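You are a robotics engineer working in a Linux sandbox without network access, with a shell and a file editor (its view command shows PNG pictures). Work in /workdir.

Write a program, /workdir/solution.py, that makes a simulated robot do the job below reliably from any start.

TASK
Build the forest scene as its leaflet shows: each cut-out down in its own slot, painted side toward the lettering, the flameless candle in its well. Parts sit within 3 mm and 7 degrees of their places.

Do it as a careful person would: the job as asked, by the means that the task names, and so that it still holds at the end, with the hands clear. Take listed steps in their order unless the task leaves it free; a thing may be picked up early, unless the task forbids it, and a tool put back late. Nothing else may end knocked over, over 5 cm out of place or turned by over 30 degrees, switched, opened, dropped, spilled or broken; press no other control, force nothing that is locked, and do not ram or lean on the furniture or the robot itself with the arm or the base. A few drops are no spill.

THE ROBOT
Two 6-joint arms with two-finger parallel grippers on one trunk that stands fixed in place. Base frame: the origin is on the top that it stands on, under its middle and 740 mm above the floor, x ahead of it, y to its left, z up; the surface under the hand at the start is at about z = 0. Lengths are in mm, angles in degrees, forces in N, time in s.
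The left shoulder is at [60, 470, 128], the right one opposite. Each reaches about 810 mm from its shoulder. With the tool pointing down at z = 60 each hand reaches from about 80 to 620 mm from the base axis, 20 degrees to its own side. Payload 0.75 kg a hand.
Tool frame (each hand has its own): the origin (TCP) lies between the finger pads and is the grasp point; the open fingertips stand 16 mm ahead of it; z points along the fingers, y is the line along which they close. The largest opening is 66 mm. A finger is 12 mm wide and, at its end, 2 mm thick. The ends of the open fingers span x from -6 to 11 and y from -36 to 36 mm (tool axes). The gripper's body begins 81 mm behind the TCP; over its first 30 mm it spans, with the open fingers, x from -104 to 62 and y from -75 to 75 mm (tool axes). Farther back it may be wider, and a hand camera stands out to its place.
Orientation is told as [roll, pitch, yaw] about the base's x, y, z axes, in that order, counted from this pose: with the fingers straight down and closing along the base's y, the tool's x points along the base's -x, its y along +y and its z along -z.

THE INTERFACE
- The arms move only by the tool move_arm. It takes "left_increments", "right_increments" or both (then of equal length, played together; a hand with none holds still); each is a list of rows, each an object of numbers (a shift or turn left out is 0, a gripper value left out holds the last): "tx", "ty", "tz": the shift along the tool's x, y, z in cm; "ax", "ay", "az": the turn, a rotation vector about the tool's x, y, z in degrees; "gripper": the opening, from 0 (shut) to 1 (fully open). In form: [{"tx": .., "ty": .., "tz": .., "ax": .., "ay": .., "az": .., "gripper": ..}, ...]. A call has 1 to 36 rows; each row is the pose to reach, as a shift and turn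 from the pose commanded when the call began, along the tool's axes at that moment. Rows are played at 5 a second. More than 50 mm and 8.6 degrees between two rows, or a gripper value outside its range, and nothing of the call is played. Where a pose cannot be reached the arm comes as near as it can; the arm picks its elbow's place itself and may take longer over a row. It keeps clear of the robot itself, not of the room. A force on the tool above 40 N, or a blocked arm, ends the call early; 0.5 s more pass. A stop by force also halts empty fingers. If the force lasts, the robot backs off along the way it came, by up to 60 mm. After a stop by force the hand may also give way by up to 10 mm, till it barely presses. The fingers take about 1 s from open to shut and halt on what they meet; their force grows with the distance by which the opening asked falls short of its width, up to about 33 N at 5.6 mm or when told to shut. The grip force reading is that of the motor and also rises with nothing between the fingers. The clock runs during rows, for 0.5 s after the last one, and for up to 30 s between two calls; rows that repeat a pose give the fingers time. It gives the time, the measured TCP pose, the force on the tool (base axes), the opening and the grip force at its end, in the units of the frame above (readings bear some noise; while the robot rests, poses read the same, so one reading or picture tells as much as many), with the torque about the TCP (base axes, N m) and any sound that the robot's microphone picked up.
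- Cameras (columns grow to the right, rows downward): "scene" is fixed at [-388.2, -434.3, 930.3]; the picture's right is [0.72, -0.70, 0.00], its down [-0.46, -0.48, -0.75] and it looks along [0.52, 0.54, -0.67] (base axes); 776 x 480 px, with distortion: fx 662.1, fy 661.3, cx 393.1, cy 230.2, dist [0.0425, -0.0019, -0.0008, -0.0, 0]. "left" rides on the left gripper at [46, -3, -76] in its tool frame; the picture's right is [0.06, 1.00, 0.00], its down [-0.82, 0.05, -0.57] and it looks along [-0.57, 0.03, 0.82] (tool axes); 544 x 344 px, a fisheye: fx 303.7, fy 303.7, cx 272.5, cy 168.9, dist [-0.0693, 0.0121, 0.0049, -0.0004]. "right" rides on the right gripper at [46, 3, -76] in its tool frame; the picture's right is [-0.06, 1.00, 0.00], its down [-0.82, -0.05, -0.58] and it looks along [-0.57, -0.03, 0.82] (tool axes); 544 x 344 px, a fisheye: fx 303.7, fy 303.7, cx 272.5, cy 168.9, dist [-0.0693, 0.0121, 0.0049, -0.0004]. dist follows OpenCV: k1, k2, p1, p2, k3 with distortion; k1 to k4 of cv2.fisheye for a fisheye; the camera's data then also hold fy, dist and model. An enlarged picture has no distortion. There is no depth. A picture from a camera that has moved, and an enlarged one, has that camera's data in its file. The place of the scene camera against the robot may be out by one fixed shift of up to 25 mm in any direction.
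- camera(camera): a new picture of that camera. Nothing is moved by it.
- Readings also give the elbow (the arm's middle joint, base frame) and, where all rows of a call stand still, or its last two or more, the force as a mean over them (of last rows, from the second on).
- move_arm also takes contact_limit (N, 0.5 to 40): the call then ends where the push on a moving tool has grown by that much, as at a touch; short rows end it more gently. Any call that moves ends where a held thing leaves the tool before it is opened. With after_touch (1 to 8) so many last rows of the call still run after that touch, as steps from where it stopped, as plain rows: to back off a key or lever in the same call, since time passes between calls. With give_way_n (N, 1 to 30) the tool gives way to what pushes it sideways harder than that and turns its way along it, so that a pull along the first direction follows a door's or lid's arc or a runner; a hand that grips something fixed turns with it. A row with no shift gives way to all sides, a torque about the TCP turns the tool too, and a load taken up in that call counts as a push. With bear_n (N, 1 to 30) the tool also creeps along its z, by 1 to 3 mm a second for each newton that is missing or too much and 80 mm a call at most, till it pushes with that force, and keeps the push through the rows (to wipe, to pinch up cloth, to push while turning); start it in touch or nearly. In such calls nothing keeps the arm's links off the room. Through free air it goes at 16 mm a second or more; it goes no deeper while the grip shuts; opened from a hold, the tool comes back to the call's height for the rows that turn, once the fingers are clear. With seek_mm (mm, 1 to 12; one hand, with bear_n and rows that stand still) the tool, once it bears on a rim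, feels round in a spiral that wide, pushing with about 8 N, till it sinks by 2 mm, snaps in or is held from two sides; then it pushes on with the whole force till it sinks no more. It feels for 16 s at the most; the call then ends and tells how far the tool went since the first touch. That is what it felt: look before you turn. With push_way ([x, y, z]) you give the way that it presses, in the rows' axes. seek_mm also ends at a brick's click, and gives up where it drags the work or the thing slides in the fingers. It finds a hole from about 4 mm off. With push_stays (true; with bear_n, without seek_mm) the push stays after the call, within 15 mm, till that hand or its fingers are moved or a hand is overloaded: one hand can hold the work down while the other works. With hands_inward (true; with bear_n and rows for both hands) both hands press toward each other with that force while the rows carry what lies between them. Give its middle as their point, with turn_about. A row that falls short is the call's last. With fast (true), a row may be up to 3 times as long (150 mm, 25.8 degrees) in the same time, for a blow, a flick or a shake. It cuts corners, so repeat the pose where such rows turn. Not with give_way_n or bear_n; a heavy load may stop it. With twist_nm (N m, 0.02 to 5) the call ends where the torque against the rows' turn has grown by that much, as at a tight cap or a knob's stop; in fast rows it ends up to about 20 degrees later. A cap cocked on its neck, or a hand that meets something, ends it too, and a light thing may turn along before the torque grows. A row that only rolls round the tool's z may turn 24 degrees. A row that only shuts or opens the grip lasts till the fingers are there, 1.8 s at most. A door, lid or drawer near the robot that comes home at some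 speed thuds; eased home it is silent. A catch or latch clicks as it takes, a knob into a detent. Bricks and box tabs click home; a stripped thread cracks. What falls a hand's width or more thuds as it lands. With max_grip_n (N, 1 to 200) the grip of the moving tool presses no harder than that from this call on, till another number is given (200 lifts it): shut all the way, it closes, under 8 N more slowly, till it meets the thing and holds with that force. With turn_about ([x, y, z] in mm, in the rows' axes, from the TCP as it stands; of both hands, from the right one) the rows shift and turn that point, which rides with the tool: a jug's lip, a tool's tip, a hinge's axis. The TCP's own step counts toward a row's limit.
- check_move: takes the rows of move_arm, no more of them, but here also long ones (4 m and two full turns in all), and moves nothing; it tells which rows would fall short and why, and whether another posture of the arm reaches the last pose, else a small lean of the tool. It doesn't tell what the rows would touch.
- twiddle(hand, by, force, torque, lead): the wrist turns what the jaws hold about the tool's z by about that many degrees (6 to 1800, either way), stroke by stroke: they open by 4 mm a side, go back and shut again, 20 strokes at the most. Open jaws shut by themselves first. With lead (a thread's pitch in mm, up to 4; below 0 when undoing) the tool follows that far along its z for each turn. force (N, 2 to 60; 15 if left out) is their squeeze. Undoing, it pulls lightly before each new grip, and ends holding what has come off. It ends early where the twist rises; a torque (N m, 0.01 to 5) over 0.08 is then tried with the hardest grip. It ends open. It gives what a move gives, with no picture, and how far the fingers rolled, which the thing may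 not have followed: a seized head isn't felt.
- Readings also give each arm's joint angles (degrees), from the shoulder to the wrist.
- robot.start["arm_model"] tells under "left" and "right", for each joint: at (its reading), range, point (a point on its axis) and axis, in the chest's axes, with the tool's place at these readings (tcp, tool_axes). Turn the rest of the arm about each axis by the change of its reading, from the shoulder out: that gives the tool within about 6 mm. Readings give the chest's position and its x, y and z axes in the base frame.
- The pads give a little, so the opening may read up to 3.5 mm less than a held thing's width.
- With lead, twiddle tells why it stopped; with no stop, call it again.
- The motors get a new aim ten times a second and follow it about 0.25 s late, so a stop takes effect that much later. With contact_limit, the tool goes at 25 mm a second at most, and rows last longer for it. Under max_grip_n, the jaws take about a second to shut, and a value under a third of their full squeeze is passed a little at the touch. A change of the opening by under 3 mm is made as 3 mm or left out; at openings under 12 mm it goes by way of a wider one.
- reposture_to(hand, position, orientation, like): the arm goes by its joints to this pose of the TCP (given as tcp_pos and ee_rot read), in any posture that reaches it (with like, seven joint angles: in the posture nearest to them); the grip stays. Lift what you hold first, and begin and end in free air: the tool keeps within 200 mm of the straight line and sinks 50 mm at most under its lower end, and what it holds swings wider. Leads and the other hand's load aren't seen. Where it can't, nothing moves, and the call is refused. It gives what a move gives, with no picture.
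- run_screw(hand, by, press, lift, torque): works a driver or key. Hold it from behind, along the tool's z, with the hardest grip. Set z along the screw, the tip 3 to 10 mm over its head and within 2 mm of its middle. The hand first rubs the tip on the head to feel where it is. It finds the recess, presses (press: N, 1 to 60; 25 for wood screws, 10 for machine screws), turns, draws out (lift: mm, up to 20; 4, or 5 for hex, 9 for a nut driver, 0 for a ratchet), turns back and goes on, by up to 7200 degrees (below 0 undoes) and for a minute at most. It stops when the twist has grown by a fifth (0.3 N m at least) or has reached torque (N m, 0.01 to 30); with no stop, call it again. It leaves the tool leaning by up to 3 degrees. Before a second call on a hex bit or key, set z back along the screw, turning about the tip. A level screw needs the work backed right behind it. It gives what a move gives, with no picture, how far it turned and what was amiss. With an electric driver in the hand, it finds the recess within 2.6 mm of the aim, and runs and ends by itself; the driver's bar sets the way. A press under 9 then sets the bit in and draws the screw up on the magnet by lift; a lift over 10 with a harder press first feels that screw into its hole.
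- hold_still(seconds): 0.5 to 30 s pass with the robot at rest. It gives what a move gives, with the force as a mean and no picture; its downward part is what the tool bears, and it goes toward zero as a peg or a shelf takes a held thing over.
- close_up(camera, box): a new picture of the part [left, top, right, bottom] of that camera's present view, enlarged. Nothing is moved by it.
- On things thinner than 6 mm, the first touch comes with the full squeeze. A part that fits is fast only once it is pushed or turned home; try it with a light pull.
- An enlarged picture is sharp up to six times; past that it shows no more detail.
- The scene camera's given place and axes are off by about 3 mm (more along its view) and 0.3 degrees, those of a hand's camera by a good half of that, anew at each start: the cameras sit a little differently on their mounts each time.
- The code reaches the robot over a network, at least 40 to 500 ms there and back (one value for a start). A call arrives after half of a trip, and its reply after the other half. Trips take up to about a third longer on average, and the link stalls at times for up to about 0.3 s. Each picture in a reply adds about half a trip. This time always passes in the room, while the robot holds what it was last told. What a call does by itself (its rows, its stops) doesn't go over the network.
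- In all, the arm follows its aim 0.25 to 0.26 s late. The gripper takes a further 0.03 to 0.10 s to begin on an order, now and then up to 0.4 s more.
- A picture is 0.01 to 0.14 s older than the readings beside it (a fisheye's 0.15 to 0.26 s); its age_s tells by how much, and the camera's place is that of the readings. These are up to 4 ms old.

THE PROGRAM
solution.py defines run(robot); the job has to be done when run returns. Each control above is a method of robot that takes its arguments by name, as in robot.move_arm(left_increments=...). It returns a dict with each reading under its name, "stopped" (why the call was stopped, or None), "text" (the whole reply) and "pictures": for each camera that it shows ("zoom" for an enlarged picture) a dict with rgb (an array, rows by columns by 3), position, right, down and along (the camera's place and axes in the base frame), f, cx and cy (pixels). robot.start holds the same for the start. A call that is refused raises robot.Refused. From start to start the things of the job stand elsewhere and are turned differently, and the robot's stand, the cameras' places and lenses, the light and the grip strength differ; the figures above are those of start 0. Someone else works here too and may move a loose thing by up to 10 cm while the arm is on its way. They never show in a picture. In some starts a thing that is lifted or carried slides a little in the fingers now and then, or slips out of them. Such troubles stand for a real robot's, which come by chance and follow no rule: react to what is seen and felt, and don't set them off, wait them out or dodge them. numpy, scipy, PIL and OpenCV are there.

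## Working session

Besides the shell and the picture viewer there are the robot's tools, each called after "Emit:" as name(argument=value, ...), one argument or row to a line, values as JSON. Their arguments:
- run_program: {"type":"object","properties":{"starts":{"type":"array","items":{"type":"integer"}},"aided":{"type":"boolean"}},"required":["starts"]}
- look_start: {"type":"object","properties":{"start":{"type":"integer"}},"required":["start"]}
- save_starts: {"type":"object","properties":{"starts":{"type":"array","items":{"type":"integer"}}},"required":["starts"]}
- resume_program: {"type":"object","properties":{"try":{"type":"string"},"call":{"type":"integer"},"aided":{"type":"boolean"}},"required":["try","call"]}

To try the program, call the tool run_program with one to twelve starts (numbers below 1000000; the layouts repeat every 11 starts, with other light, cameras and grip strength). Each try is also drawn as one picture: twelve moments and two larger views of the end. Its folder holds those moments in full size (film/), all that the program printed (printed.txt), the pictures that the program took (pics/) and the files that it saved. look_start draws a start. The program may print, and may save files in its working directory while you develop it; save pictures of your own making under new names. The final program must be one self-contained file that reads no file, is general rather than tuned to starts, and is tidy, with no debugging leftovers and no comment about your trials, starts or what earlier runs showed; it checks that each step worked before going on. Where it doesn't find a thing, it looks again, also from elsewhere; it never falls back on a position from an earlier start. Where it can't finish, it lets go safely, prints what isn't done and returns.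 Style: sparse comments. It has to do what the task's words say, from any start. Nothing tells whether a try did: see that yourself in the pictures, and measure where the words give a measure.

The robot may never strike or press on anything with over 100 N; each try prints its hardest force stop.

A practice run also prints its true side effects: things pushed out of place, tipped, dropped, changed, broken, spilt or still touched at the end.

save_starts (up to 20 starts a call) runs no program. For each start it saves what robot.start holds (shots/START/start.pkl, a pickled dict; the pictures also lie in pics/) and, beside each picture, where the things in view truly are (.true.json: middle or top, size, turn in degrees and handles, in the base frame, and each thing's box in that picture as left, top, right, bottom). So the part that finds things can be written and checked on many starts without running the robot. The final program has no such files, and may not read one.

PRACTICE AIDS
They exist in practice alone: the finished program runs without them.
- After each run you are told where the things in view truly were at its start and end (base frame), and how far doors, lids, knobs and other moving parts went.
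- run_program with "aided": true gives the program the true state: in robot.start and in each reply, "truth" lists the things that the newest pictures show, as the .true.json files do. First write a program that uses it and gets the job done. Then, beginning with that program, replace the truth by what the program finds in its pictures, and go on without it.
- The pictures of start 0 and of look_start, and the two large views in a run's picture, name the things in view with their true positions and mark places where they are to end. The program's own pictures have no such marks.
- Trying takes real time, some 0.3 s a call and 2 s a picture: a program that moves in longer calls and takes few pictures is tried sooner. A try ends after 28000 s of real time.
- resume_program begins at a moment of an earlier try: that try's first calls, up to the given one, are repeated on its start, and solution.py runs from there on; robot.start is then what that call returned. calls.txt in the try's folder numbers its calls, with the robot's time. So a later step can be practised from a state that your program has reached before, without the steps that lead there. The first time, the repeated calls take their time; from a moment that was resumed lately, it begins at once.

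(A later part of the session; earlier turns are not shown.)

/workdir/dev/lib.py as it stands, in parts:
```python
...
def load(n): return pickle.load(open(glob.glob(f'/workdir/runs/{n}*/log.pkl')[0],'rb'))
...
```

```bash
cd /workdir && ls runs/011_start0 runs/011_start0/film && cat runs/011_start6/debug.txt | cut -c1-220
```

```text
runs/011_start0:
calls.txt
debug.txt
film
film.png
pics
printed.txt
solution.py

runs/011_start0/film:
00_0s.png
01_22s.png
02_47s.png
03_65s.png
04_96s.png
05_117s.png
06_154s.png
07_185s.png
08_238s.png
09_279s.png
10_347s.png
11_388s.png
   fit[3] base     share 0.99 len 1986 moved [  3.51  -6.77   9.21   0.27   0.04   1.45] at [136.83 200.56  39.21] [  0.27   0.03 -50.55]
   fit[3] base     share 0.80 len 1986 moved [ -3.67   7.18   9.72  -0.26  -0.06   1.53] at [136.60 200.18  39.72] [ -0.27  -0.06 129.53]
   fit[3] base     share 0.68 len 1986 moved [ -0.91   7.04  11.48  -0.17   0.05   1.39] at [147.51 184.95  41.48] [ -0.17   0.05 129.39]
   fit[3] model    share 0.85 len 2081 moved [ 10.82  -8.66  14.31   0.38   0.17   1.82] at [288.46 386.99  31.31] [  0.38   0.17 -90.18]
   fit[3] model    share 0.45 len 1998 moved [-12.21  -7.49  16.30   0.55   0.51   0.06] at [145.46 196.42  33.30] [  0.55   0.51  40.07]
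   fit[3] model    share 0.49 len 2114 moved [ -5.12   0.86   6.17  -0.21  -1.14  -1.23] at [271.82 392.36  23.17] [ -0.19  -1.14  90.78]
   fit[3] model    share 0.46 len 1945 moved [ 27.22  13.62  37.39  -1.81  -1.59   1.32] at [137.91 182.07  54.39] [ -1.83  -1.57 -138.66]
   fit[3] model    share 0.47 len 2207 moved [ -9.55   8.51  18.96  -0.26  -0.32  -0.06] at [261.82 -14.84  35.96] [ -0.26  -0.32  91.94]
   fit[3] model    share 0.46 len 2115 moved [ -6.11  13.56   8.76   0.96   0.20   0.94] at [281.24 391.87  25.76] [  0.96   0.19  88.94]
   fit[3] model    share 0.42 len 2431 moved [-66.02 -15.89  81.67   0.09  -0.83  -0.01] at [109.64 155.39  98.67] [  0.09  -0.83  39.99]
   fit[3] model    share 0.50 len 2475 moved [ 22.81  10.82  31.40  -1.13  -1.53   0.20] at [139.48 187.05  48.40] [ -1.13  -1.52 -139.79]
   fit[3] model    share 0.83 len 2724 moved [  5.38  -7.91  18.05  -0.01   0.02   1.96] at [284.40 -12.60  35.05] [ -0.01   0.02 -90.04]
   fit[3] model    share 0.51 len 2813 moved [ -8.18  12.03  25.16   0.24   0.27   2.08] at [280.19 -15.25  42.16] [  0.25   0.27  90.08]
   fit[3] model    share 0.43 len 2574 moved [ 15.69 -11.85  19.78   0.40   0.28   1.74] at [285.11 382.23  36.78] [  0.40   0.28 -90.26]
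   fit[3] model    share 0.44 len 2816 moved [-11.23  13.12  28.43   1.19   0.64  -1.38] at [257.28 -16.68  45.43] [  1.18   0.65  90.63]
   fit[5] model    share 0.89 len 2260 moved [  3.20 -10.76  -0.64   0.23   2.69   0.54] at [296.17  16.69  16.36] [  0.24   2.69 -89.49]
   fit[5] model    share 0.72 len 2273 moved [ -0.75  11.02   9.52  -1.13   3.55  -0.33] at [290.45  20.64  26.52] [ -1.14   3.54 -90.40]
   fit[5] model    share 0.36 len 2033 moved [ -2.39  -1.90   1.84   4.45  -0.40   2.40] at [262.48 -47.70  18.84] [  4.44  -0.50 -87.65]
   fit[5] model    share 0.46 len 2448 moved [  0.58   0.21  -4.59   5.49  -1.76   0.04] at [262.17  16.84  12.41] [  5.49  -1.75 -87.08]
   fit[5] model    share 0.45 len 2108 moved [  5.30  -4.82  -5.00   5.22   1.85   2.49] at [222.11  14.64  12.00] [  5.26   1.74 -87.47]
   fit[5] model    share 0.43 len 1691 moved [ -3.30  -6.03  16.51   0.03   5.20   0.54] at [338.40  23.15  33.51] [  0.06   5.19 -89.49]
   fit[5] model    share 0.78 len 2265 moved [  0.09   0.01  -0.15   0.05  -0.02   0.04] at [296.18  16.61  16.21] [  0.29   2.67 -89.45]
[5] offset [  0.00   0.13   0.00   1.38  -2.37   0.01] ['[294.16  -4.20  17.00] [  0.00   0.00 -89.76]']
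   fit[7] base     share 1.00 len 1916 moved [ -0.28   0.60  -0.44   0.07  -0.13   0.51] at [142.91 205.93  29.56] [  0.07  -0.13 -50.04]
   fit[7] base     share 0.60 len 1855 moved [ -4.95   1.01   2.56   1.77  -0.68   0.65] at [125.96 227.17  32.56] [  1.77  -0.69 -49.91]
   fit[7] base     share 0.57 len 1929 moved [ 10.23   1.36   1.89   1.09  -0.06   0.39] at [164.47 180.92  31.89] [  1.09  -0.06 -50.16]
   fit[7] base     share 0.93 len 1916 moved [  0.02  -0.01   0.06   0.02  -0.00   0.00] at [142.92 205.91  29.63] [  0.09  -0.13 -50.04]
[7] offset [  0.00   0.14  -0.05   1.43  -2.27  -0.10] ['[142.14 206.12  30.00] [  0.00   0.00 -50.17]', '[293.50  -4.00  17.00] [  0.00   0.00 -89.89]']
   fit[9] base     share 0.99 len 1919 moved [ -0.39   1.03  -0.99  -0.04  -0.03  -0.04] at [140.75 205.48  29.01] [ -0.04  -0.03 -50.21]
   fit[9] base     share 0.65 len 1757 moved [ -5.50   1.03  -0.90  -0.09  -0.54  -0.11] at [123.07 226.67  29.10] [ -0.09  -0.54 -50.28]
   fit[9] base     share 0.56 len 1986 moved [ 10.36   0.76  -1.09   0.88  -0.35  -0.18] at [161.85 179.78  28.91] [  0.88  -0.35 -50.35]
   fit[9] base     share 0.93 len 1919 moved [ -0.02  -0.01   0.15  -0.03   0.02   0.00] at [140.73 205.49  29.16] [ -0.07  -0.01 -50.20]
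[9] offset [  0.00   0.13  -0.10   1.43  -2.15   0.18] ['[141.77 206.25  30.00] [  0.00   0.00 -49.96]', '[293.48  -3.30  17.00] [  0.00   0.00 -89.61]']
   fit[11] model    share 0.88 len 1818 moved [  0.44   0.51   0.65  -0.59  -0.10   0.63] at [296.50 396.52  17.65] [ -0.59  -0.09 -89.55]
   fit[11] model    share 0.49 len 1979 moved [  1.65 -14.36  -3.36  -8.52  -0.98  -2.12] at [306.63 395.28  13.64] [ -8.50  -1.14 -92.22]
   fit[11] model    share 0.44 len 1685 moved [ -1.31   9.95  12.44   0.55  -3.10  -1.85] at [275.95 398.34  29.44] [  0.60  -3.09 -92.04]
   fit[11] model    share 0.34 len 1937 moved [  0.50 -10.22  -2.88  -6.50  -2.46  -1.12] at [333.27 396.35  14.12] [ -6.48  -2.52 -91.16]
   fit[11] model    share 0.50 len 1863 moved [-15.23  -6.27   6.21  -2.63   7.38   2.99] at [291.34 395.28  23.21] [ -2.45   7.45 -93.35]
   fit[11] model    share 0.47 len 1312 moved [ -0.24  -8.97   3.72  -1.53  -2.48  -0.05] at [222.02 397.44  20.72] [ -1.53  -2.48 -90.20]
   fit[11] model    share 0.80 len 1821 moved [  0.01   0.04  -0.01   0.03  -0.01   0.02] at [296.54 396.51  17.64] [ -0.56  -0.11 -89.54]
[11] offset [  0.00   0.07   0.02   1.36  -2.28   0.30] ['[142.46 206.15  30.00] [  0.00   0.00 -49.82]', '[297.43 396.74  17.00] [  0.00   0.00 -89.44]', '[294.20  -3.35  17.00] [  0.00   0.00 -89.46]']
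[11] ==== mountain grasp [  3.50   0.00  92.00] [  0.00   0.00   0.00] cpu 0.1
   fit[13] model    share 0.84 len 1134 moved [  0.84   0.55   0.31   0.70   0.07   0.24] at [297.98 395.90  17.31] [  0.70   0.07 -89.21]
   fit[15] model    share 0.84 len 1053 moved [  0.04  -1.22  -0.44  -0.14   0.05   0.01] at [296.77 395.84  16.86] [  0.56   0.12 -89.19]
   fit[19] model    share 0.73 len  915 moved [ -0.17   0.79   0.73  -0.08   0.06  -0.08] at [297.54 396.02  17.60] [  0.48   0.18 -89.28]
[19] rack hold [  0.16  -0.73  -0.73  -0.06   0.03   0.00]
   fit[19] mountain share 1.00 len   77 moved [ -0.62  -1.16  -0.49   0.27   0.32   0.13] at [381.46 397.74   6.82] [  0.75   0.50 -89.14]
[19] hold [  0.79   0.43  -0.24  -0.33  -0.29  -0.13] [  1.07   0.93   0.39   0.51   0.46   0.46]
   fit[21] mountain share 1.00 len   77 moved [ -0.60  -1.09  -0.44   0.35   0.28   0.22] at [379.75 397.70  36.78] [  0.36   0.78 -89.15]
[21] hold [  0.76   0.36  -0.29  -0.41  -0.25  -0.21] [  1.06   0.93   0.39   0.51   0.46   0.46]
   fit[23] base     share 0.78 len  762 moved [ -0.45  -1.03  -0.27   0.66  -0.36   0.14] at [141.38 205.83  29.73] [  0.66  -0.37 -49.68]
   fit[26] base     share 0.81 len  659 moved [ -0.48   0.15   1.75   1.01  -0.15   0.02] at [141.16 206.29  31.48] [  1.67  -0.52 -49.67]
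   fit[26] mountain share 0.99 len   77 moved [ -0.35  -1.21  -0.48   0.22   0.18   0.13] at [179.38 241.18  47.30] [  0.77   0.18 -49.32]
[26] hold [  0.51   0.48  -0.25  -0.28  -0.15  -0.13] [  1.09   0.93   0.40   0.51   0.47   0.46]
[26] at 18 [ -1.48  -1.63  14.20  -0.94   0.61   0.35]
[29] settled [  0.27  -0.28   1.79  -0.14   0.11   0.10]
   fit[31] base     share 0.82 len  619 moved [  0.46  -0.16  -1.60  -0.65   0.16  -0.08] at [141.38 205.86  29.88] [  1.02  -0.36 -49.74]
   fit[31] mountain share 1.00 len   77 moved [ -0.19  -0.03   0.02  -0.02   0.08  -0.02] at [181.83 241.04  34.78] [  1.47  -0.30 -49.55]
[31] hold [  0.70   0.51  -0.26  -0.26  -0.23  -0.12] [  1.08   0.93   0.40   0.51   0.47   0.46]
[31] seen [ -0.46  -0.19   4.03   0.48   0.03   0.16]
[32] pressed [ -1.26  -0.37  -3.72   0.02   0.11   0.11]
[33] home [ -2.51  -0.82  -8.88  -0.17   0.00  -0.06]
   fit[35] base     share 0.81 len  630 moved [  2.00   0.02  -0.37  -0.30   0.04  -0.32] at [142.70 204.35  29.52] [  0.72  -0.32 -50.07]
   fit[35] mountain share 0.84 len   79 moved [  1.08  -0.26  -1.01  -0.03  -1.35  -0.08] at [180.91 241.47  20.74] [  0.87  -1.64 -49.81]
[35] hold [ -0.36   0.77   0.75  -0.23   1.12  -0.03] [  1.64   0.91   0.67   0.52   0.85   0.50]
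[35] home seen [ -3.73  -1.07  -9.25   0.10  -1.38   0.19]
   fit[38] candle   share 0.92 len  142 moved [ -1.18  -0.45   0.38   0.00  -0.10  -0.00] at [144.82 -18.45   0.38] [  0.00  -0.10  -0.00]
   fit[38] candle   share 0.40 len  130 moved [  1.97   0.67   0.38   0.06  -0.00   0.00] at [491.97 564.67   0.38] [  0.06  -0.00   0.00]
   fit[38] candle   share 0.30 len  130 moved [ -2.52  -3.25  -0.20   0.02  -0.04  -0.00] at [507.48 590.75  -0.20] [  0.02  -0.04  -0.00]
   fit[38] candle   share 0.49 len  132 moved [  1.02   1.29   0.02   0.01  -0.02  -0.00] at [511.02 441.29   0.02] [  0.01  -0.02  -0.00]
   fit[40] candle   share 0.96 len  138 moved [ -1.21   0.78   1.49  -0.05  -0.05   0.00] at [143.61 -17.67   1.49] [ -0.05  -0.05  -0.00]
   fit[40] candle   share 0.44 len  138 moved [ -4.45   1.23   1.24  -0.01   0.08  -0.00] at [ 42.37   6.77   1.24] [ -0.01   0.08  -0.00]
   fit[40] candle   share 0.48 len   99 moved [  6.23  -2.62   0.15  -0.04   0.02   0.00] at [237.05 -39.07   0.15] [ -0.04   0.02   0.00]
   fit[40] candle   share 0.36 len  113 moved [  1.22  -2.49  -1.14  -0.02   0.00   0.00] at [ 50.05 -26.94  -1.14] [ -0.02   0.00   0.00]
[40] ==== candle grasp [  5.57   0.00  29.73] [  0.00  16.00   0.00] cpu 0.8
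   fit[42] candle   share 1.00 len  118 moved [ -0.75  -1.42   0.54   0.01  -0.01  -0.00] at [142.85 -19.10   0.54] [  0.01  -0.01  -0.00]
   fit[44] candle   share 1.00 len  118 moved [  0.48   0.19  -0.86  -0.01  -0.07   0.00] at [143.33 -18.91  -0.32] [  0.01  -0.08   0.00]
   fit[49] candle   share 1.00 len  121 moved [ -0.30  -0.63  -0.23   0.00   0.01   0.00] at [143.03 -19.54  -0.55] [  0.01  -0.07   0.00]
[49] rack hold [ -0.40   1.02  -2.20   0.19   0.08   0.42]
   fit[49] candle   share 1.00 len   44 moved [  0.05   0.01   0.07   0.02  -0.07   0.02] at [143.08 -19.53  -0.48] [  0.03  -0.14   0.02]
[49] hold [ -0.45   1.01  -2.27   0.17   0.15   0.40] [  0.60   0.29   0.45   0.67   1.40   0.67]
   fit[51] candle   share 1.00 len   44 moved [  0.04   0.01   0.09   0.03  -0.04   0.02] at [143.66 -18.28  26.32] [  0.51   0.18   0.12]
[51] hold [ -0.44   1.01  -2.28   0.16   0.12   0.41] [  0.60   0.29   0.45   0.67   1.40   0.67]
   fit[54] base     share 0.99 len  201 moved [  0.40   0.06  -1.55   0.27  -0.43  -0.23] at [143.00 204.08  28.45] [  0.27  -0.43 -50.30]
   fit[57] base     share 0.86 len  457 moved [ -2.05  -0.30  -0.02  -0.03   0.12  -0.13] at [141.46 205.46  28.42] [  0.24  -0.31 -50.43]
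   fit[57] candle   share 1.00 len   44 moved [ -0.02   0.06  -0.27   0.12   0.04   0.03] at [192.98 170.51  46.48] [  0.47   0.31 -155.11]
[57] hold [ -0.37   0.96  -1.93   0.07   0.05   0.39] [  0.60   0.29   0.46   0.67   1.40   0.67]
[57] at 18 [ -0.06   1.99  17.58   0.26   0.02   0.31]
[60] settled [ -0.06   0.15   3.30   0.26  -0.08   0.07]
   fit[62] base     share 0.88 len  451 moved [ -0.13   0.15   0.30  -0.14  -0.18   0.10] at [141.49 205.66  28.72] [  0.11  -0.48 -50.33]
   fit[62] candle   share 1.00 len   44 moved [  0.06  -0.04   0.34  -0.02  -0.12   0.01] at [192.13 172.25  32.65] [  0.46   0.14 -155.33]
[62] hold [ -0.44   1.00  -2.26   0.09   0.17   0.38] [  0.60   0.29   0.45   0.67   1.40   0.67]
[62] seen [  0.21   0.34   3.20   0.04  -0.12  -0.02]
[63] pressed [  0.41  -0.00  -5.12  -0.07   0.17  -0.06]
[64] home [  0.38   0.08  -8.52  -0.07   0.17  -0.05]
   fit[66] base     share 0.89 len  443 moved [  0.16   0.08  -0.16  -0.18   0.21  -0.12] at [141.66 205.58  28.56] [ -0.07  -0.27 -50.44]
   fit[66] candle   share 1.00 len   44 moved [ -0.03  -0.01  -0.02  -0.00   0.04   0.06] at [192.17 172.26  20.71] [  0.31   0.46 -155.26]
[66] hold [ -0.41   1.01  -2.25   0.09   0.13   0.32] [  0.61   0.29   0.46   0.67   1.40   0.67]
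[66] home seen [  0.32  -0.11  -8.11   0.08   0.44   0.13]
[68] ==== forest grasp [-21.51   0.00  76.72] [  0.00 -27.00   0.00] cpu 0.1
   fit[70] model    share 0.85 len 1373 moved [  0.57   0.02  -0.20   0.02   0.34   0.41] at [294.22  -3.92  16.80] [  0.02   0.34 -89.05]
   fit[72] model    share 0.86 len 1119 moved [ -0.43   0.38  -0.09   0.03   0.12   0.28] at [294.59  -3.48  16.71] [  0.06   0.46 -88.77]
   fit[76] model    share 0.79 len  967 moved [  0.53   0.11  -0.51   1.23  -0.91  -0.13] at [294.71  -4.01  16.20] [  1.29  -0.45 -88.91]
[76] rack hold [ -0.91  -0.67  -0.53  -1.16   0.97  -0.20]
   fit[76] forest   share 0.95 len  129 moved [  1.01  -0.58   0.78  -0.44  -1.17   0.04] at [379.35  -3.47   7.89] [  0.85  -1.62 -88.89]
[76] hold [ -1.95  -0.08  -1.27  -0.72   2.13  -0.22] [  0.53   0.30   0.96   0.20   0.72   0.26]
   fit[78] forest   share 0.96 len  123 moved [  0.98  -0.64  -0.08  -0.27  -0.76  -0.28] at [378.58  -1.63  37.81] [  1.01  -0.80 -89.26]
[78] hold [ -1.90  -0.03  -0.43  -0.89   1.73   0.09] [  0.52   0.33   0.96   0.20   0.73   0.30]
   fit[80] base     share 0.92 len  524 moved [  2.03  -1.89  -0.89   0.15  -0.43   0.31] at [141.49 202.82  29.11] [  0.15  -0.43 -50.13]
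   fit[83] base     share 0.91 len  474 moved [ -1.40   1.59   1.12   0.24   0.32  -0.18] at [141.81 204.92  30.23] [  0.39  -0.11 -50.31]
   fit[83] forest   share 0.90 len  105 moved [  0.04  -0.44  -0.41  -0.45  -0.00   0.31] at [133.91 238.62  46.91] [ -0.33  -0.35 -49.55]
[83] hold [ -0.95  -0.22  -0.12  -0.71   0.97  -0.50] [  0.88   0.55   1.00   0.23   0.89   0.49]
[83] at 18 [  1.12  -2.63  16.92  -0.75  -0.27   0.72]
[88] settled [  0.34  -0.20   3.62  -0.12  -0.21  -0.12]
   fit[90] base     share 0.93 len  449 moved [  0.13   0.00   0.02  -0.25  -0.09  -0.01] at [141.89 204.82  30.25] [  0.15  -0.20 -50.32]
   fit[90] forest   share 0.99 len  106 moved [  1.11   0.15  -0.09  -0.29  -1.06   0.52] at [136.07 240.18  33.89] [ -0.02  -1.31 -49.89]
[90] hold [ -2.06  -0.35   0.00  -0.42   2.04  -1.01] [  0.53   0.55   0.96   0.22   0.71   0.50]
[90] seen [  1.32  -0.07   3.64  -0.16  -1.18   0.40]
[95] settled [ -0.01  -0.34   2.89   0.06  -0.45  -0.12]
   fit[97] base     share 0.92 len  437 moved [ -0.04  -0.09   0.01  -0.02  -0.11   0.11] at [141.79 204.79  30.26] [  0.12  -0.31 -50.21]
   fit[97] forest   share 0.97 len  113 moved [  0.86  -0.49   0.37  -0.39  -0.89   0.02] at [135.02 239.93  33.67] [ -0.14  -1.50 -50.30]
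[97] hold [ -2.93   0.15  -0.32  -0.04   2.93  -1.02] [  0.46   0.41   0.95   0.19   0.68   0.38]
[97] seen [  0.93  -0.68   3.32  -0.31  -1.23  -0.20]
[98] pressed [  1.85  -2.23   0.45  -0.75  -1.04  -0.18]
   fit[100] base     share 0.92 len  435 moved [  1.00  -0.09  -0.29  -0.01   0.06  -0.02] at [142.36 203.96  29.98] [  0.11  -0.25 -50.23]
   fit[100] forest   share 0.97 len  131 moved [  1.93   0.25   0.82   1.50  -1.71  -1.96] at [135.83 236.90  31.52] [  0.99  -3.00 -52.34]
[100] hold [ -4.89  -0.30  -1.00  -1.61   4.63   0.90] [  0.48   0.29   0.96   0.18   0.67   0.25]
[100] stuck [  2.75  -1.90   1.56   0.79  -2.83  -2.09]
[101] wiggled [ -0.55   0.88  -7.01   0.05  -0.01  -0.12]
[102] home [  1.58  -0.89 -12.17  -0.05  -0.60  -0.52]
   fit[104] base     share 0.92 len  434 moved [  0.29   0.39  -0.11   0.04  -0.09   0.16] at [142.85 203.99  29.87] [  0.14  -0.34 -50.08]
   fit[104] forest   share 0.95 len  129 moved [ -0.93  -0.52  -0.17  -0.13   0.86  -0.78] at [135.40 238.86  17.29] [ -0.01   0.11 -51.41]
[104] hold [ -3.94   0.17  -0.88  -1.52   3.76   1.67] [  0.48   0.29   0.96   0.19   0.68   0.26]
[104] home seen [  0.38  -1.71 -12.21  -0.21   0.35  -1.46]
[106] ==== fir grasp [  3.50   0.00  88.00] [  0.00   0.00   0.00] cpu 0.2
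   fit[108] model    share 0.78 len  776 moved [ -1.03   0.88   2.04   0.78   1.15   0.48] at [295.07  -2.31  19.04] [  0.78   1.15 -88.97]
   fit[110] model    share 0.84 len  698 moved [  0.51  -0.81  -1.77  -0.43  -0.56  -0.27] at [294.30  -2.80  17.25] [  0.35   0.59 -89.25]
   fit[114] model    share 0.77 len  804 moved [ -0.22  -0.04  -0.30   0.17  -0.27   0.22] at [294.25  -2.59  16.95] [  0.52   0.32 -89.04]
[114] rack hold [ -0.81   0.39  -1.77  -0.35   0.45   0.10]
   fit[114] fir      share 0.84 len  197 moved [  0.75  -0.12  -0.52  -0.20  -0.86  -0.40] at [293.74  26.73   5.59] [  0.32  -0.54 -89.45]
[114] hold [ -1.57   0.50  -1.23  -0.16   1.30   0.50] [  0.17   0.10   0.92   0.10   0.32   0.24]
   fit[116] fir      share 0.85 len  197 moved [  0.89  -0.11  -1.31  -0.13  -0.97  -0.56] at [293.22  28.11  30.83] [ -0.01   0.13 -89.60]
[116] hold [ -1.71   0.48  -0.43  -0.22   1.42   0.66] [  0.18   0.10   0.93   0.09   0.31   0.24]
   fit[118] base     share 0.96 len  451 moved [  0.24   0.34  -0.32  -0.18  -0.41   0.04] at [143.26 204.02  29.68] [ -0.18  -0.41 -50.04]
   fit[121] base     share 0.92 len  675 moved [ -0.54   0.30  -0.63   1.12   0.13   0.08] at [143.15 204.62  29.05] [  0.94  -0.28 -49.95]
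   fit[121] fir      share 0.92 len  197 moved [  0.85  -0.17  -1.85  -0.16  -0.81  -0.52] at [ 90.16 238.60  44.75] [ -0.28  -0.98 -50.78]
[121] hold [ -1.66   0.55   0.10  -0.19   1.26   0.61] [  0.17   0.10   0.91   0.09   0.30   0.24]
[121] at 18 [  2.37  -0.61  16.17  -1.18  -0.81  -0.84]
[124] settled [ -0.16  -0.23   3.65   0.29   0.08   0.02]
   fit[126] base     share 0.91 len  605 moved [  0.04   0.09   0.27  -0.12  -0.09   0.01] at [143.25 204.64  29.33] [  0.82  -0.37 -49.95]
   fit[126] fir      share 0.91 len  190 moved [  0.17  -0.05  -0.89  -0.04  -0.13  -0.02] at [ 89.15 240.27  31.26] [  1.13  -0.30 -49.93]
[126] hold [ -1.84   0.60   1.00  -0.15   1.39   0.64] [  0.17   0.10   0.92   0.10   0.30   0.24]
[126] seen [ -0.03  -0.37   2.54   0.37   0.03  -0.01]
[127] pressed [  0.15  -0.31  -5.71  -0.01  -0.30  -0.14]
[128] home [  0.43  -0.31 -12.80  -0.09  -0.21  -0.01]
   fit[130] base     share 0.89 len  522 moved [ -0.09  -0.04  -0.10  -0.06   0.09   0.01] at [143.15 204.69  29.23] [  0.77  -0.28 -49.94]
   fit[130] fir      share 0.92 len  194 moved [ -0.16   0.07  -0.32   0.12   0.21  -0.42] at [ 89.53 240.47  15.28] [  0.89  -0.28 -50.33]
[130] hold [ -1.69   0.51   1.31  -0.27   1.18   1.05] [  0.17   0.09   0.92   0.09   0.30   0.22]
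[130] home seen [  0.38  -0.17 -13.14   0.08  -0.09  -0.43]
[132] ==== cabin grasp [ -0.86   0.00  62.69] [  0.00 -18.00 180.00] cpu 0.1
   fit[135] model    share 0.86 len  656 moved [  1.41   1.60   0.44   0.38  -0.27  -0.07] at [299.04 395.35  17.44] [  0.38  -0.27 -89.51]
   fit[137] model    share 0.80 len  657 moved [ -0.87  -0.53  -0.21  -0.11   0.49   0.09] at [298.50 396.21  17.22] [  0.27   0.22 -89.42]
   fit[141] model    share 0.81 len  733 moved [  0.32   0.55   0.16  -0.40  -0.23   0.14] at [299.06 395.89  17.38] [ -0.13  -0.01 -89.29]
[141] rack hold [ -0.95  -0.73  -1.09   0.12   0.39  -0.15]
   fit[141] cabin    share 0.94 len  142 moved [ -0.04  -0.19   0.05  -0.31   0.02  -0.15] at [298.66 410.92   6.42] [ -0.43   0.01 -89.44]
[141] hold [ -0.91  -0.54  -1.14   0.42   0.37   0.00] [  0.17   0.28   0.48   0.15   0.28   0.47]
   fit[143] cabin    share 0.94 len  142 moved [ -0.04   0.40   0.02   0.32   0.00  -0.16] at [297.77 410.40  37.33] [ -0.16  -0.16 -89.36]
[143] hold [ -0.91  -1.15  -1.10  -0.20   0.39   0.01] [  0.16   0.28   0.47   0.15   0.28   0.48]
   fit[147] base     share 0.95 len  394 moved [  2.57   0.80  -0.05   0.38  -0.95  -0.07] at [145.42 203.23  29.95] [  0.38  -0.95 -50.01]
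   fit[150] base     share 0.84 len  607 moved [ -1.65  -0.79  -0.70   0.62   0.73  -0.17] at [143.76 203.98  29.22] [  1.00  -0.22 -50.17]
   fit[150] cabin    share 0.87 len  142 moved [ -0.74   0.27  -1.02   0.22   0.62  -0.03] at [164.99 150.97  47.84] [  0.65  -0.19 -49.67]
[150] hold [ -0.20  -1.00  -0.07  -0.10  -0.23  -0.12] [  0.22   0.28   0.60   0.15   0.31   0.47]
[150] at 18 [  2.21   0.95  18.48  -0.27   0.07   0.47]
[157] settled [  0.28  -0.24   2.69   0.04  -0.05  -0.07]
   fit[159] base     share 0.89 len  474 moved [ -0.04   0.20  -0.10  -0.34   0.23  -0.04] at [143.89 204.14  29.12] [  0.66   0.01 -50.20]
   fit[159] cabin    share 0.89 len  140 moved [ -0.04   0.55  -0.62   0.41  -0.26   0.19] at [163.44 152.27  31.26] [  1.38  -0.50 -50.00]
[159] hold [ -0.16  -1.55   0.56  -0.51   0.03  -0.31] [  0.22   0.28   0.60   0.15   0.32   0.48]
[159] seen [  0.28   0.14   2.27   0.79  -0.53   0.16]
[160] pressed [  0.73   0.39  -1.92  -0.02  -0.36   0.06]
   fit[162] base     share 0.88 len  447 moved [ -0.51  -0.05   0.35   0.26   0.28   0.05] at [143.52 204.50  29.47] [  0.92   0.30 -50.15]
   fit[162] cabin    share 0.92 len  152 moved [ -1.86   0.05  -1.15   0.09   1.31  -0.12] at [162.84 153.95  25.83] [  0.69   0.98 -50.14]
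[162] hold [  1.67  -1.59   1.75  -0.60  -1.29  -0.20] [  0.19   0.28   0.58   0.14   0.30   0.47]
[162] stuck [ -0.62   0.43  -3.09  -0.20   0.66  -0.11]
[163] wiggled [  1.36   0.34  -4.18   0.07  -0.32   0.13]
[164] home [  5.77   0.54  -7.03  -0.11  -1.43  -0.06]
   fit[166] base     share 0.90 len  476 moved [  0.58   0.51   1.22  -0.27   0.96  -0.31] at [144.27 204.36  30.69] [  0.65   1.26 -50.45]
   fit[166] cabin    share 0.93 len  157 moved [ -1.48   0.09  -1.52   0.21   2.07   0.14] at [166.18 150.07  20.16] [  0.95   0.91 -49.96]
[166] hold [  3.02  -1.68   3.39  -0.81  -3.36  -0.34] [  0.17   0.28   0.60   0.14   0.30   0.47]
[166] home seen [  4.01   0.47  -8.95   0.36  -0.32   0.39]
[168] ==== moose grasp [ -2.20   0.00  49.53] [  0.00  18.00   0.00] cpu 0.2
   fit[170] model    share 0.82 len  697 moved [ -1.46  -1.01   2.26  -0.44  -0.16  -0.70] at [293.17  -1.90  19.26] [ -0.44  -0.16 -90.16]
   fit[172] model    share 0.79 len  446 moved [  0.34   0.30  -3.02   1.00   0.10   0.50] at [293.45  -2.25  16.24] [  0.55  -0.06 -89.66]
   fit[179] model    share 0.85 len  337 moved [ -0.09  -1.30   0.75  -0.05   0.02   0.05] at [292.15  -2.17  16.98] [  0.50  -0.04 -89.61]
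[179] rack hold [  0.24   1.48  -0.60   0.36  -0.18   0.01]
   fit[179] moose    share 0.92 len   56 moved [ -0.66   0.09   0.09   0.05   0.85  -0.10] at [207.47 -22.10   5.34] [  0.55   0.81 -89.70]
[179] hold [  0.91   1.39  -0.68   0.31  -1.03   0.11] [  0.20   0.44   1.04   0.38   0.26   0.63]
   fit[181] moose    share 0.92 len   56 moved [  0.11   0.12   0.43   0.06  -0.02  -0.11] at [207.63 -22.74  33.24] [  0.53   0.26 -89.82]
[181] hold [  0.12   1.37  -1.03   0.30  -0.17   0.12] [  0.19   0.44   1.04   0.38   0.25   0.63]
   fit[183] base     share 0.96 len  374 moved [ -1.01  -0.52  -1.99   0.53   0.24   0.40] at [143.22 204.81  28.01] [  0.53   0.24 -50.04]
   fit[186] base     share 1.00 len  347 moved [ -0.59   0.52   1.26  -0.18  -0.18   0.09] at [143.24 205.59  29.28] [  0.34   0.05 -49.96]
   fit[186] moose    share 0.88 len   58 moved [ -1.09   0.03  -0.36  -0.10   1.35  -0.06] at [ 78.05 195.70  46.99] [  0.44   0.98 -50.02]
[186] hold [  1.34   1.45  -0.20   0.46  -1.54   0.07] [  0.19   0.40   0.97   0.32   0.26   0.63]
[186] at 18 [  0.49  -2.31  18.07   0.13   0.84  -0.14]
[189] settled [  0.27   0.08   2.99   0.26   0.21  -0.20]
   fit[191] base     share 0.98 len  324 moved [ -0.41  -0.40   0.26   0.56  -0.51  -0.16] at [142.66 205.64  29.54] [  0.90  -0.46 -50.12]
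   fit[191] moose    share 0.90 len   58 moved [ -0.09   0.02  -0.03   0.03   0.12  -0.05] at [ 79.49 197.91  32.12] [  0.60   0.43 -50.14]
[191] hold [  1.43   1.44  -0.17   0.43  -1.66   0.12] [  0.19   0.40   1.06   0.31   0.26   0.63]
[191] seen [  0.76   0.44   3.52  -0.26   0.85  -0.10]
[192] pressed [ -1.07  -0.33  -2.86  -0.25   0.26   0.15]
   fit[194] base     share 0.96 len  306 moved [  0.14  -0.44   0.28   0.33  -0.21  -0.10] at [142.41 205.25  29.82] [  1.23  -0.67 -50.22]
   fit[194] moose    share 0.91 len   56 moved [  0.12  -0.04  -0.27  -0.01  -1.12   0.06] at [ 77.72 198.22  25.47] [  0.61  -1.27 -49.83]
[194] hold [  1.31   1.47   0.07   0.44  -0.54   0.06] [  0.19   0.44   1.08   0.38   0.26   0.63]
[194] stuck [ -1.01  -0.02  -2.97  -0.59  -0.64   0.32]
[195] wiggled [ -1.43  -0.82  -4.03   0.06   0.27   0.26]
[196] home [ -4.11  -1.00  -9.10  -0.20   0.44  -0.03]
   fit[198] base     share 0.94 len  318 moved [ -0.09   0.12  -0.07  -0.09  -0.10   0.09] at [142.44 205.40  29.75] [  1.14  -0.77 -50.14]
   fit[198] moose    share 0.74 len   59 moved [ -1.67  -0.14  -1.11  -0.04  -0.33   0.11] at [ 73.86 201.38  18.00] [  0.95  -0.44 -50.06]
[198] hold [  2.99   1.61   1.17   0.48  -0.21  -0.06] [  1.27   0.44   0.63   0.39   1.38   0.59]
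[198] home seen [ -5.80  -1.18 -10.14  -0.16   0.22  -0.01]
[200] ==== bear grasp [  0.50   0.00  45.00] [  0.00   0.00 180.00] cpu 0.2
   fit[203] model    share 0.81 len  640 moved [ -0.17  -0.38   1.66  -0.73  -1.01   0.38] at [297.04 396.91  18.66] [ -0.73  -1.01 -89.06]
   fit[205] model    share 0.84 len  509 moved [ -0.44  -0.80  -4.50  -1.60   0.52  -0.31] at [296.18 397.26  14.16] [ -2.33  -0.49 -89.39]
   fit[209] model    share 0.86 len  441 moved [ -0.39   0.04  -3.42  -2.86  -0.47   0.35] at [296.08 397.61  10.74] [ -5.20  -0.94 -89.01]
[209] rack hold [  0.08   1.16  -0.59   2.89   0.34  -0.32]
   fit[209] bear     share 0.91 len   70 moved [ -0.78   0.18  -0.08   0.07   0.85   0.11] at [211.12 366.87   7.88] [ -5.14  -0.08 -88.97]
[209] hold [  0.87   0.98  -0.49   2.83  -0.52  -0.41] [  0.20   0.54   0.95   0.60   0.23   0.63]
   fit[211] bear     share 0.88 len   70 moved [ -1.09   0.16  -0.24   0.39   1.23   0.20] at [210.43 368.26  38.77] [ -4.65   0.30 -89.06]
[211] hold [  1.18   0.99  -0.33   2.51  -0.90  -0.49] [  0.21   0.54   1.01   0.61   0.24   0.63]
   fit[215] base     share 0.73 len  475 moved [  2.22  -0.60  -1.64  -0.39  -0.23   0.17] at [143.40 203.31  28.36] [ -0.39  -0.23 -49.96]
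   fit[218] base     share 0.94 len  181 moved [ -1.16   0.57   0.59   0.00  -0.20   0.00] at [143.09 204.57  28.94] [ -0.38  -0.43 -49.96]
   fit[218] bear     share 0.94 len   70 moved [ -0.31   0.19   0.02   0.54   0.65   0.33] at [130.43 135.06  48.68] [ -0.13   0.29 -49.12]
[218] hold [  0.41   0.96  -0.61   2.35  -0.33  -0.64] [  0.15   0.54   0.56   0.61   0.23   0.63]
[218] at 18 [  0.38  -0.37  19.00   0.26   0.72   0.78]
[221] settled [ -0.03  -0.00   3.99  -0.01   0.19   0.06]
   fit[223] base     share 0.90 len  235 moved [ -0.02   0.17   0.91  -0.55   0.33   0.12] at [143.21 204.71  29.85] [ -0.93  -0.09 -49.84]
   fit[223] bear     share 0.94 len   70 moved [  0.02   0.16   0.08   0.40   0.01   0.23] at [130.63 135.37  33.60] [ -0.08  -0.24 -49.63]
[223] hold [  0.40   0.79  -0.69   1.96  -0.34  -0.87] [  0.14   0.54   0.56   0.61   0.22   0.63]
[223] seen [ -0.13  -0.13   2.91   0.93  -0.14   0.17]
[224] pressed [  0.55  -1.65  -6.66  -0.22  -0.16  -0.16]
[225] home [  0.88  -1.88 -10.53  -0.41  -0.27  -0.14]
   fit[227] base     share 0.87 len  256 moved [  0.32  -0.46   0.16   0.20   0.34   0.40] at [143.06 204.17  30.02] [ -0.73   0.26 -49.45]
   fit[227] bear     share 0.85 len   70 moved [ -0.49   0.47  -0.14   0.33   0.59   0.26] at [130.15 133.86  20.02] [ -1.01   0.20 -49.65]
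[227] hold [  0.89   0.31  -0.55   1.63  -0.94  -1.12] [  0.18   0.54   0.59   0.60   0.28   0.63]
[227] home seen [ -0.24  -1.30 -10.38  -0.28  -0.02  -0.28]
```

```bash
cd /workdir && ls -la runs/011_start6 runs/010_start4 runs/011_start1; ls runs/011_start6/pics | head -20; ls runs/011_start6/pics | wc -l; cat runs/011_start6/printed.txt; head -c 3000 runs/011_start6/calls.txt
```

```text
runs/010_start4:
total 2128
drwxr-xr-x  4 agent agent    4096 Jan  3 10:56 .
drwxr-xr-x 17 agent agent    4096 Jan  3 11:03 ..
-rw-r--r--  1 agent agent    5001 Jan  1  1970 calls.txt
drwxr-xr-x  2 agent agent    4096 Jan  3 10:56 film
-rw-r--r--  1 agent agent 2054678 Jan  1  1970 film.png
drwxr-xr-x  2 agent agent   12288 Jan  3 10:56 pics
-rw-r--r--  1 agent agent   28817 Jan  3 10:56 printed.txt
-rw-r--r--  1 agent agent   49697 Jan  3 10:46 solution.py

runs/011_start1:
total 1932
drwxr-xr-x  4 agent agent    4096 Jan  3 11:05 .
drwxr-xr-x 17 agent agent    4096 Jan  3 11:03 ..
-rw-r--r--  1 agent agent     914 Jan  1  1970 calls.txt
-rw-r--r--  1 agent agent   10522 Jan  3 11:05 debug.txt
drwxr-xr-x  2 agent agent    4096 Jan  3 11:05 film
-rw-r--r--  1 agent agent 1885517 Jan  1  1970 film.png
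drwxr-xr-x  2 agent agent    4096 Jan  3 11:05 pics
-rw-r--r--  1 agent agent     659 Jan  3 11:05 printed.txt
-rw-r--r--  1 agent agent   49819 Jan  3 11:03 solution.py

runs/011_start6:
total 2184
drwxr-xr-x  4 agent agent    4096 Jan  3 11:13 .
drwxr-xr-x 17 agent agent    4096 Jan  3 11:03 ..
-rw-r--r--  1 agent agent    4593 Jan  1  1970 calls.txt
-rw-r--r--  1 agent agent   27323 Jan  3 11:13 debug.txt
drwxr-xr-x  2 agent agent    4096 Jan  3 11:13 film
-rw-r--r--  1 agent agent 2109912 Jan  1  1970 film.png
drwxr-xr-x  2 agent agent   12288 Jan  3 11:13 pics
-rw-r--r--  1 agent agent      17 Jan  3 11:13 printed.txt
-rw-r--r--  1 agent agent   49819 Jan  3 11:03 solution.py
000_left.json
000_left.png
000_right.json
000_right.png
000_scene.json
000_scene.png
003_scene.json
003_scene.png
006_left.json
006_left.png
008_left.json
008_left.png
011_left.json
011_left.png
013_left.json
013_left.png
016_left.json
016_left.png
018_left.json
018_left.png
220
cpu 14.362632484
1 2.5 s reposture_to
2 3.5 s reposture_to
3 3.8 s camera
4 14.1 s move_arm
5 14.4 s camera
6 18.6 s move_arm
7 18.9 s camera
8 23.8 s move_arm
9 24.1 s camera
10 27.9 s move_arm
11 28.2 s camera
12 33.4 s move_arm
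13 33.6 s camera
14 36.1 s move_arm
15 36.4 s camera
16 38.0 s move_arm
17 40.0 s move_arm
18 40.2 s camera
19 40.6 s close_up
20 43.2 s move_arm
21 43.4 s close_up
22 48.8 s move_arm
23 49.0 s camera
24 51.0 s move_arm
25 51.2 s camera
26 51.6 s close_up
27 52.0 s close_up
28 53.9 s move_arm
29 55.1 s move_arm
30 55.3 s camera
31 55.7 s close_up
32 58.7 s move_arm
33 60.9 s move_arm
34 61.1 s camera
35 61.5 s close_up
36 64.7 s move_arm
37 68.3 s move_arm
38 68.5 s camera
39 72.1 s move_arm
40 72.4 s camera
41 78.6 s move_arm
42 78.8 s camera
43 81.0 s move_arm
44 81.2 s camera
45 82.7 s move_arm
46 83.9 s move_arm
47 85.8 s move_arm
48 86.1 s camera
49 86.5 s close_up
50 89.0 s move_arm
51 89.3 s close_up
52 97.4 s move_arm
53 98.6 s move_arm
54 98.8 s camera
55 102.0 s move_arm
56 102.2 s camera
57 102.6 s close_up
58 103.0 s close_up
59 105.1 s move_arm
60 106.3 s move_arm
61 106.6 s camera
62 106.9 s close_up
63 109.7 s move_arm
64 111.2 s move_arm
65 111.5 s camera
66 111.9 s close_up
67 114.2 s move_arm
68 117.0 s move_arm
69 123.8 s move_arm
70 124.0 s camera
71 126.3 s move_arm
72 126.6 s camera
73 128.1 s move_arm
74 129.9 s move_arm
75 130.2 s camera
76 130.6 s close_up
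77 133.1 s move_arm
78 133.4 s close_up
79 140.2 s move_arm
80 140.4 s camera
81 143.5 s move_arm
82 143.8 s camera
83 144.2 s close_up
84 144.6 s close_up
85 146.7 s move_arm
86 147.8 s move_arm
87 149.0 s move_arm
88 150.2 s move_arm
89 150.4 s camera
90 150.8 s close_up
91 152.2 s move_arm
92 153.3 s move_arm
93 154.5 s move_arm
94 155.7 s move_arm
95 156.8 s move_arm
96 157.1 s camera
97 157.5 s close_up
98 160.0 s move_arm
99 160.3 s camera
100 160.7 s close_up
101 164.6 s move_arm
102 166.8 s move_arm
103 167.0 s camera
104 167.4 s close_up
105 169.4 s move_arm
106 172.4 s move_arm
107 178.0 s move_arm
108 178.3 s camera
109 180.4 s move_arm
110 180.7 s camera
111 182.2 s move_arm
112 184.2 s move_arm
113 184.4 s camera
114 184.8 s close_up
115 187.4 s move_arm
116 187.6 s close_up
117 192.4 s move_arm
118 192.6 s camera
119 195.7 s move_arm
120 196.0 s camera
121 196.3 s close_up
122 196.8 s close_up
123 198.9 s move_arm
124 200.1 s move_arm
125 200.3 s camera
126 200.7 s close_up
127 203.2 s move_arm
128 205.4 s move_arm
129 205.7 s camera
130 206.0 s close_up
131 208.0 s move_arm
132 210.8 s move_arm
133 219.0 s move_arm
134 221.1 s move_arm
135 221.4 s camera
136 223.5 s move_arm
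137 223.8 s camera
138 225.3 s move_arm
139 227.2 s move_arm
140 227.5 s camera
141 227.8 s close_up
142 230.4 s move_arm
143 230.7 s close_up
144 239.1 s move_arm
145 245.7 s move_arm
146 250.8 s move_arm
147 251.1 s camera
148 254.2 s move_arm
149 254.5 s camera
150 254.9 s close_up
151 255.3 s close_up
152 257.4 s move_arm
153 258.6 s move_arm
154 259.7 s move_arm
155 260
```

```bash
cd /workdir && ls runs/011_start6/pics | grep png | tr '\n' ' '; grep -cE "camera|close_up" runs/011_start6/calls.txt; cat runs/011_start6/pics/022_zoom.json 2>/dev/null; ls -la runs/00*/log.pkl; python3 - <<'E'
import pickle
l=pickle.load(open('runs/009_start4/log.pkl','rb'))
for n,k,o in l[1:8]:
    print(n,[x for x in k],list(o.get('pictures',{}).keys()))
print([o for n,k,o in l if n=='move_arm'][0]['text'])
print(l[0][2].keys())
E
```

```text
000_left.png 000_right.png 000_scene.png 003_scene.png 006_left.png 008_left.png 011_left.png 013_left.png 016_left.png 018_left.png 022_left.png 023_zoom.png 025_zoom.png 028_left.png 030_left.png 031_zoom.png 032_zoom.png 036_left.png 037_zoom.png 041_left.png 042_zoom.png 046_scene.png 048_left.png 051_left.png 053_left.png 058_left.png 059_zoom.png 062_zoom.png 066_left.png 068_left.png 069_zoom.png 071_zoom.png 074_left.png 075_zoom.png 079_left.png 080_zoom.png 086_left.png 088_left.png 091_left.png 092_zoom.png 095_zoom.png 098_left.png 100_left.png 101_zoom.png 102_zoom.png 108_left.png 109_zoom.png 116_left.png 117_zoom.png 119_left.png 120_zoom.png 124_left.png 125_zoom.png 130_left.png 132_left.png 135_left.png 136_zoom.png 138_zoom.png 141_left.png 143_left.png 144_zoom.png 145_zoom.png 149_left.png 150_zoom.png 153_left.png 154_zoom.png 160_left.png 163_left.png 166_left.png 167_zoom.png 169_zoom.png 174_left.png 177_left.png 178_zoom.png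 179_zoom.png 186_left.png 187_zoom.png 189_left.png 190_zoom.png 194_left.png 195_zoom.png 200_left.png 202_left.png 208_left.png 209_zoom.png 211_zoom.png 214_left.png 216_left.png 217_zoom.png 218_zoom.png 221_left.png 222_zoom.png 224_left.png 225_zoom.png 229_left.png 230_zoom.png 236_left.png 238_left.png 241_left.png 242_zoom.png 244_zoom.png 249_left.png 251_left.png 252_zoom.png 253_zoom.png 256_left.png 257_zoom.png 260_left.png 261_zoom.png 267_left.png 107
-rw-r--r-- 1 agent agent  8637972 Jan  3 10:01 runs/002_start4/log.pkl
-rw-r--r-- 1 agent agent 17983040 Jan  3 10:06 runs/003_start4/log.pkl
-rw-r--r-- 1 agent agent 48056236 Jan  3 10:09 runs/004_start4/log.pkl
-rw-r--r-- 1 agent agent  9899412 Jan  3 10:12 runs/005_start4/log.pkl
-rw-r--r-- 1 agent agent 50556738 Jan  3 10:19 runs/006_start4/log.pkl
-rw-r--r-- 1 agent agent 52768489 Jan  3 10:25 runs/007_start4/log.pklTraceback (most recent call last):
  File "<stdin>", line 2, in <module>
FileNotFoundError: [Errno 2] No such file or directory: 'runs/009_start4/log.pkl'
```

View /workdir/runs/011_start6/film.png

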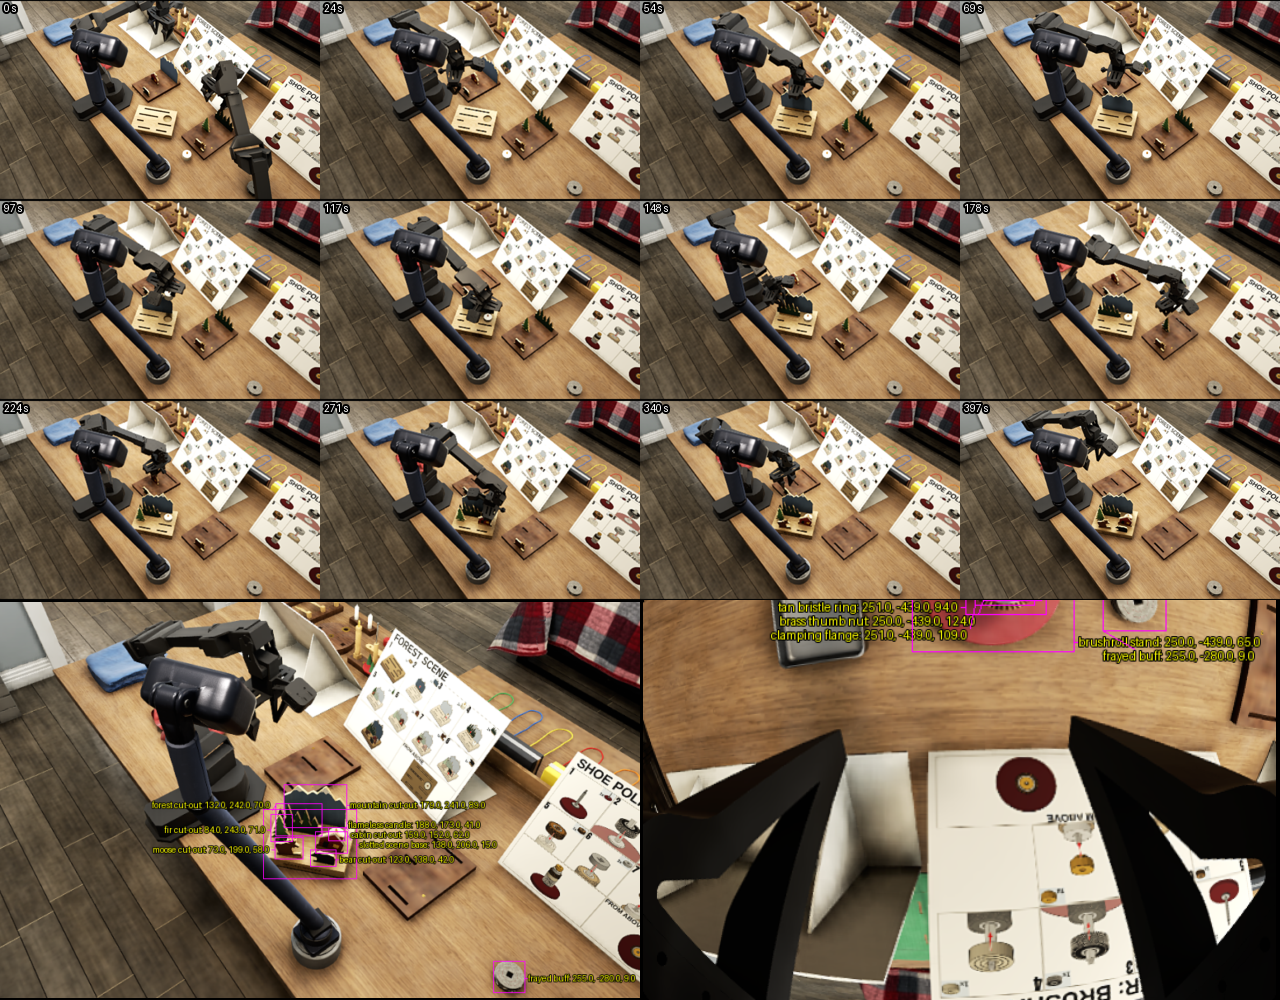

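```bash
cd /workdir && cat > dev/exp_push.py <<'E'
import numpy as np
from scipy.spatial.transform import Rotation
np.set_printoptions(precision=2, suppress=True, linewidth=200)
def run(robot):
    r = robot.start
    R = Rotation.from_euler('xyz', r['left_ee_rot'], degrees=True).as_matrix() @ np.diag([-1., 1, -1])
    def step(dz, tag):
        v = R.T @ np.array([0, 0, dz]) / 10
        row = dict(tx=v[0], ty=v[1], tz=v[2])
        o = robot.move_arm(left_increments=[row] * 3)
        c = robot.camera(camera='scene')
        t = {x['name']: x for x in c.get('truth', [])}
        print(tag, np.array(o['left_tcp_pos']), np.array(o['left_ee_rot']), 'F', np.array(o['left_ft_force']), o['stopped'], o['left_width'],
              [(k, {a: b for a, b in v.items() if a in ('middle', 'turn', 'top')}) for k, v in t.items() if 'cabin' in k or 'base' in k], [l for l in o['text'].split('\n') if 'ound' in l or 'click' in l])
        return t
    t = step(0, 0); print(t.get('cabin cut-out'))
    for k in range(18):
        step(-2, -2 * (k + 1))
E
cp dev/exp_push.py solution.py; sed -n 150,170p runs/011_start6/calls.txt
```

```text
150 254.9 s close_up
151 255.3 s close_up
152 257.4 s move_arm
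153 258.6 s move_arm
154 259.7 s move_arm
155 260.9 s move_arm
156 262.1 s move_arm
157 263.2 s move_arm
158 263.5 s camera
159 263.9 s close_up
160 266.4 s move_arm
161 266.7 s camera
162 267.1 s close_up
163 271.1 s move_arm
164 273.2 s move_arm
165 273.5 s camera
166 273.9 s close_up
167 275.8 s move_arm
168 278.4 s move_arm
169 286.4 s move_arm
170 286.6 s camera
```

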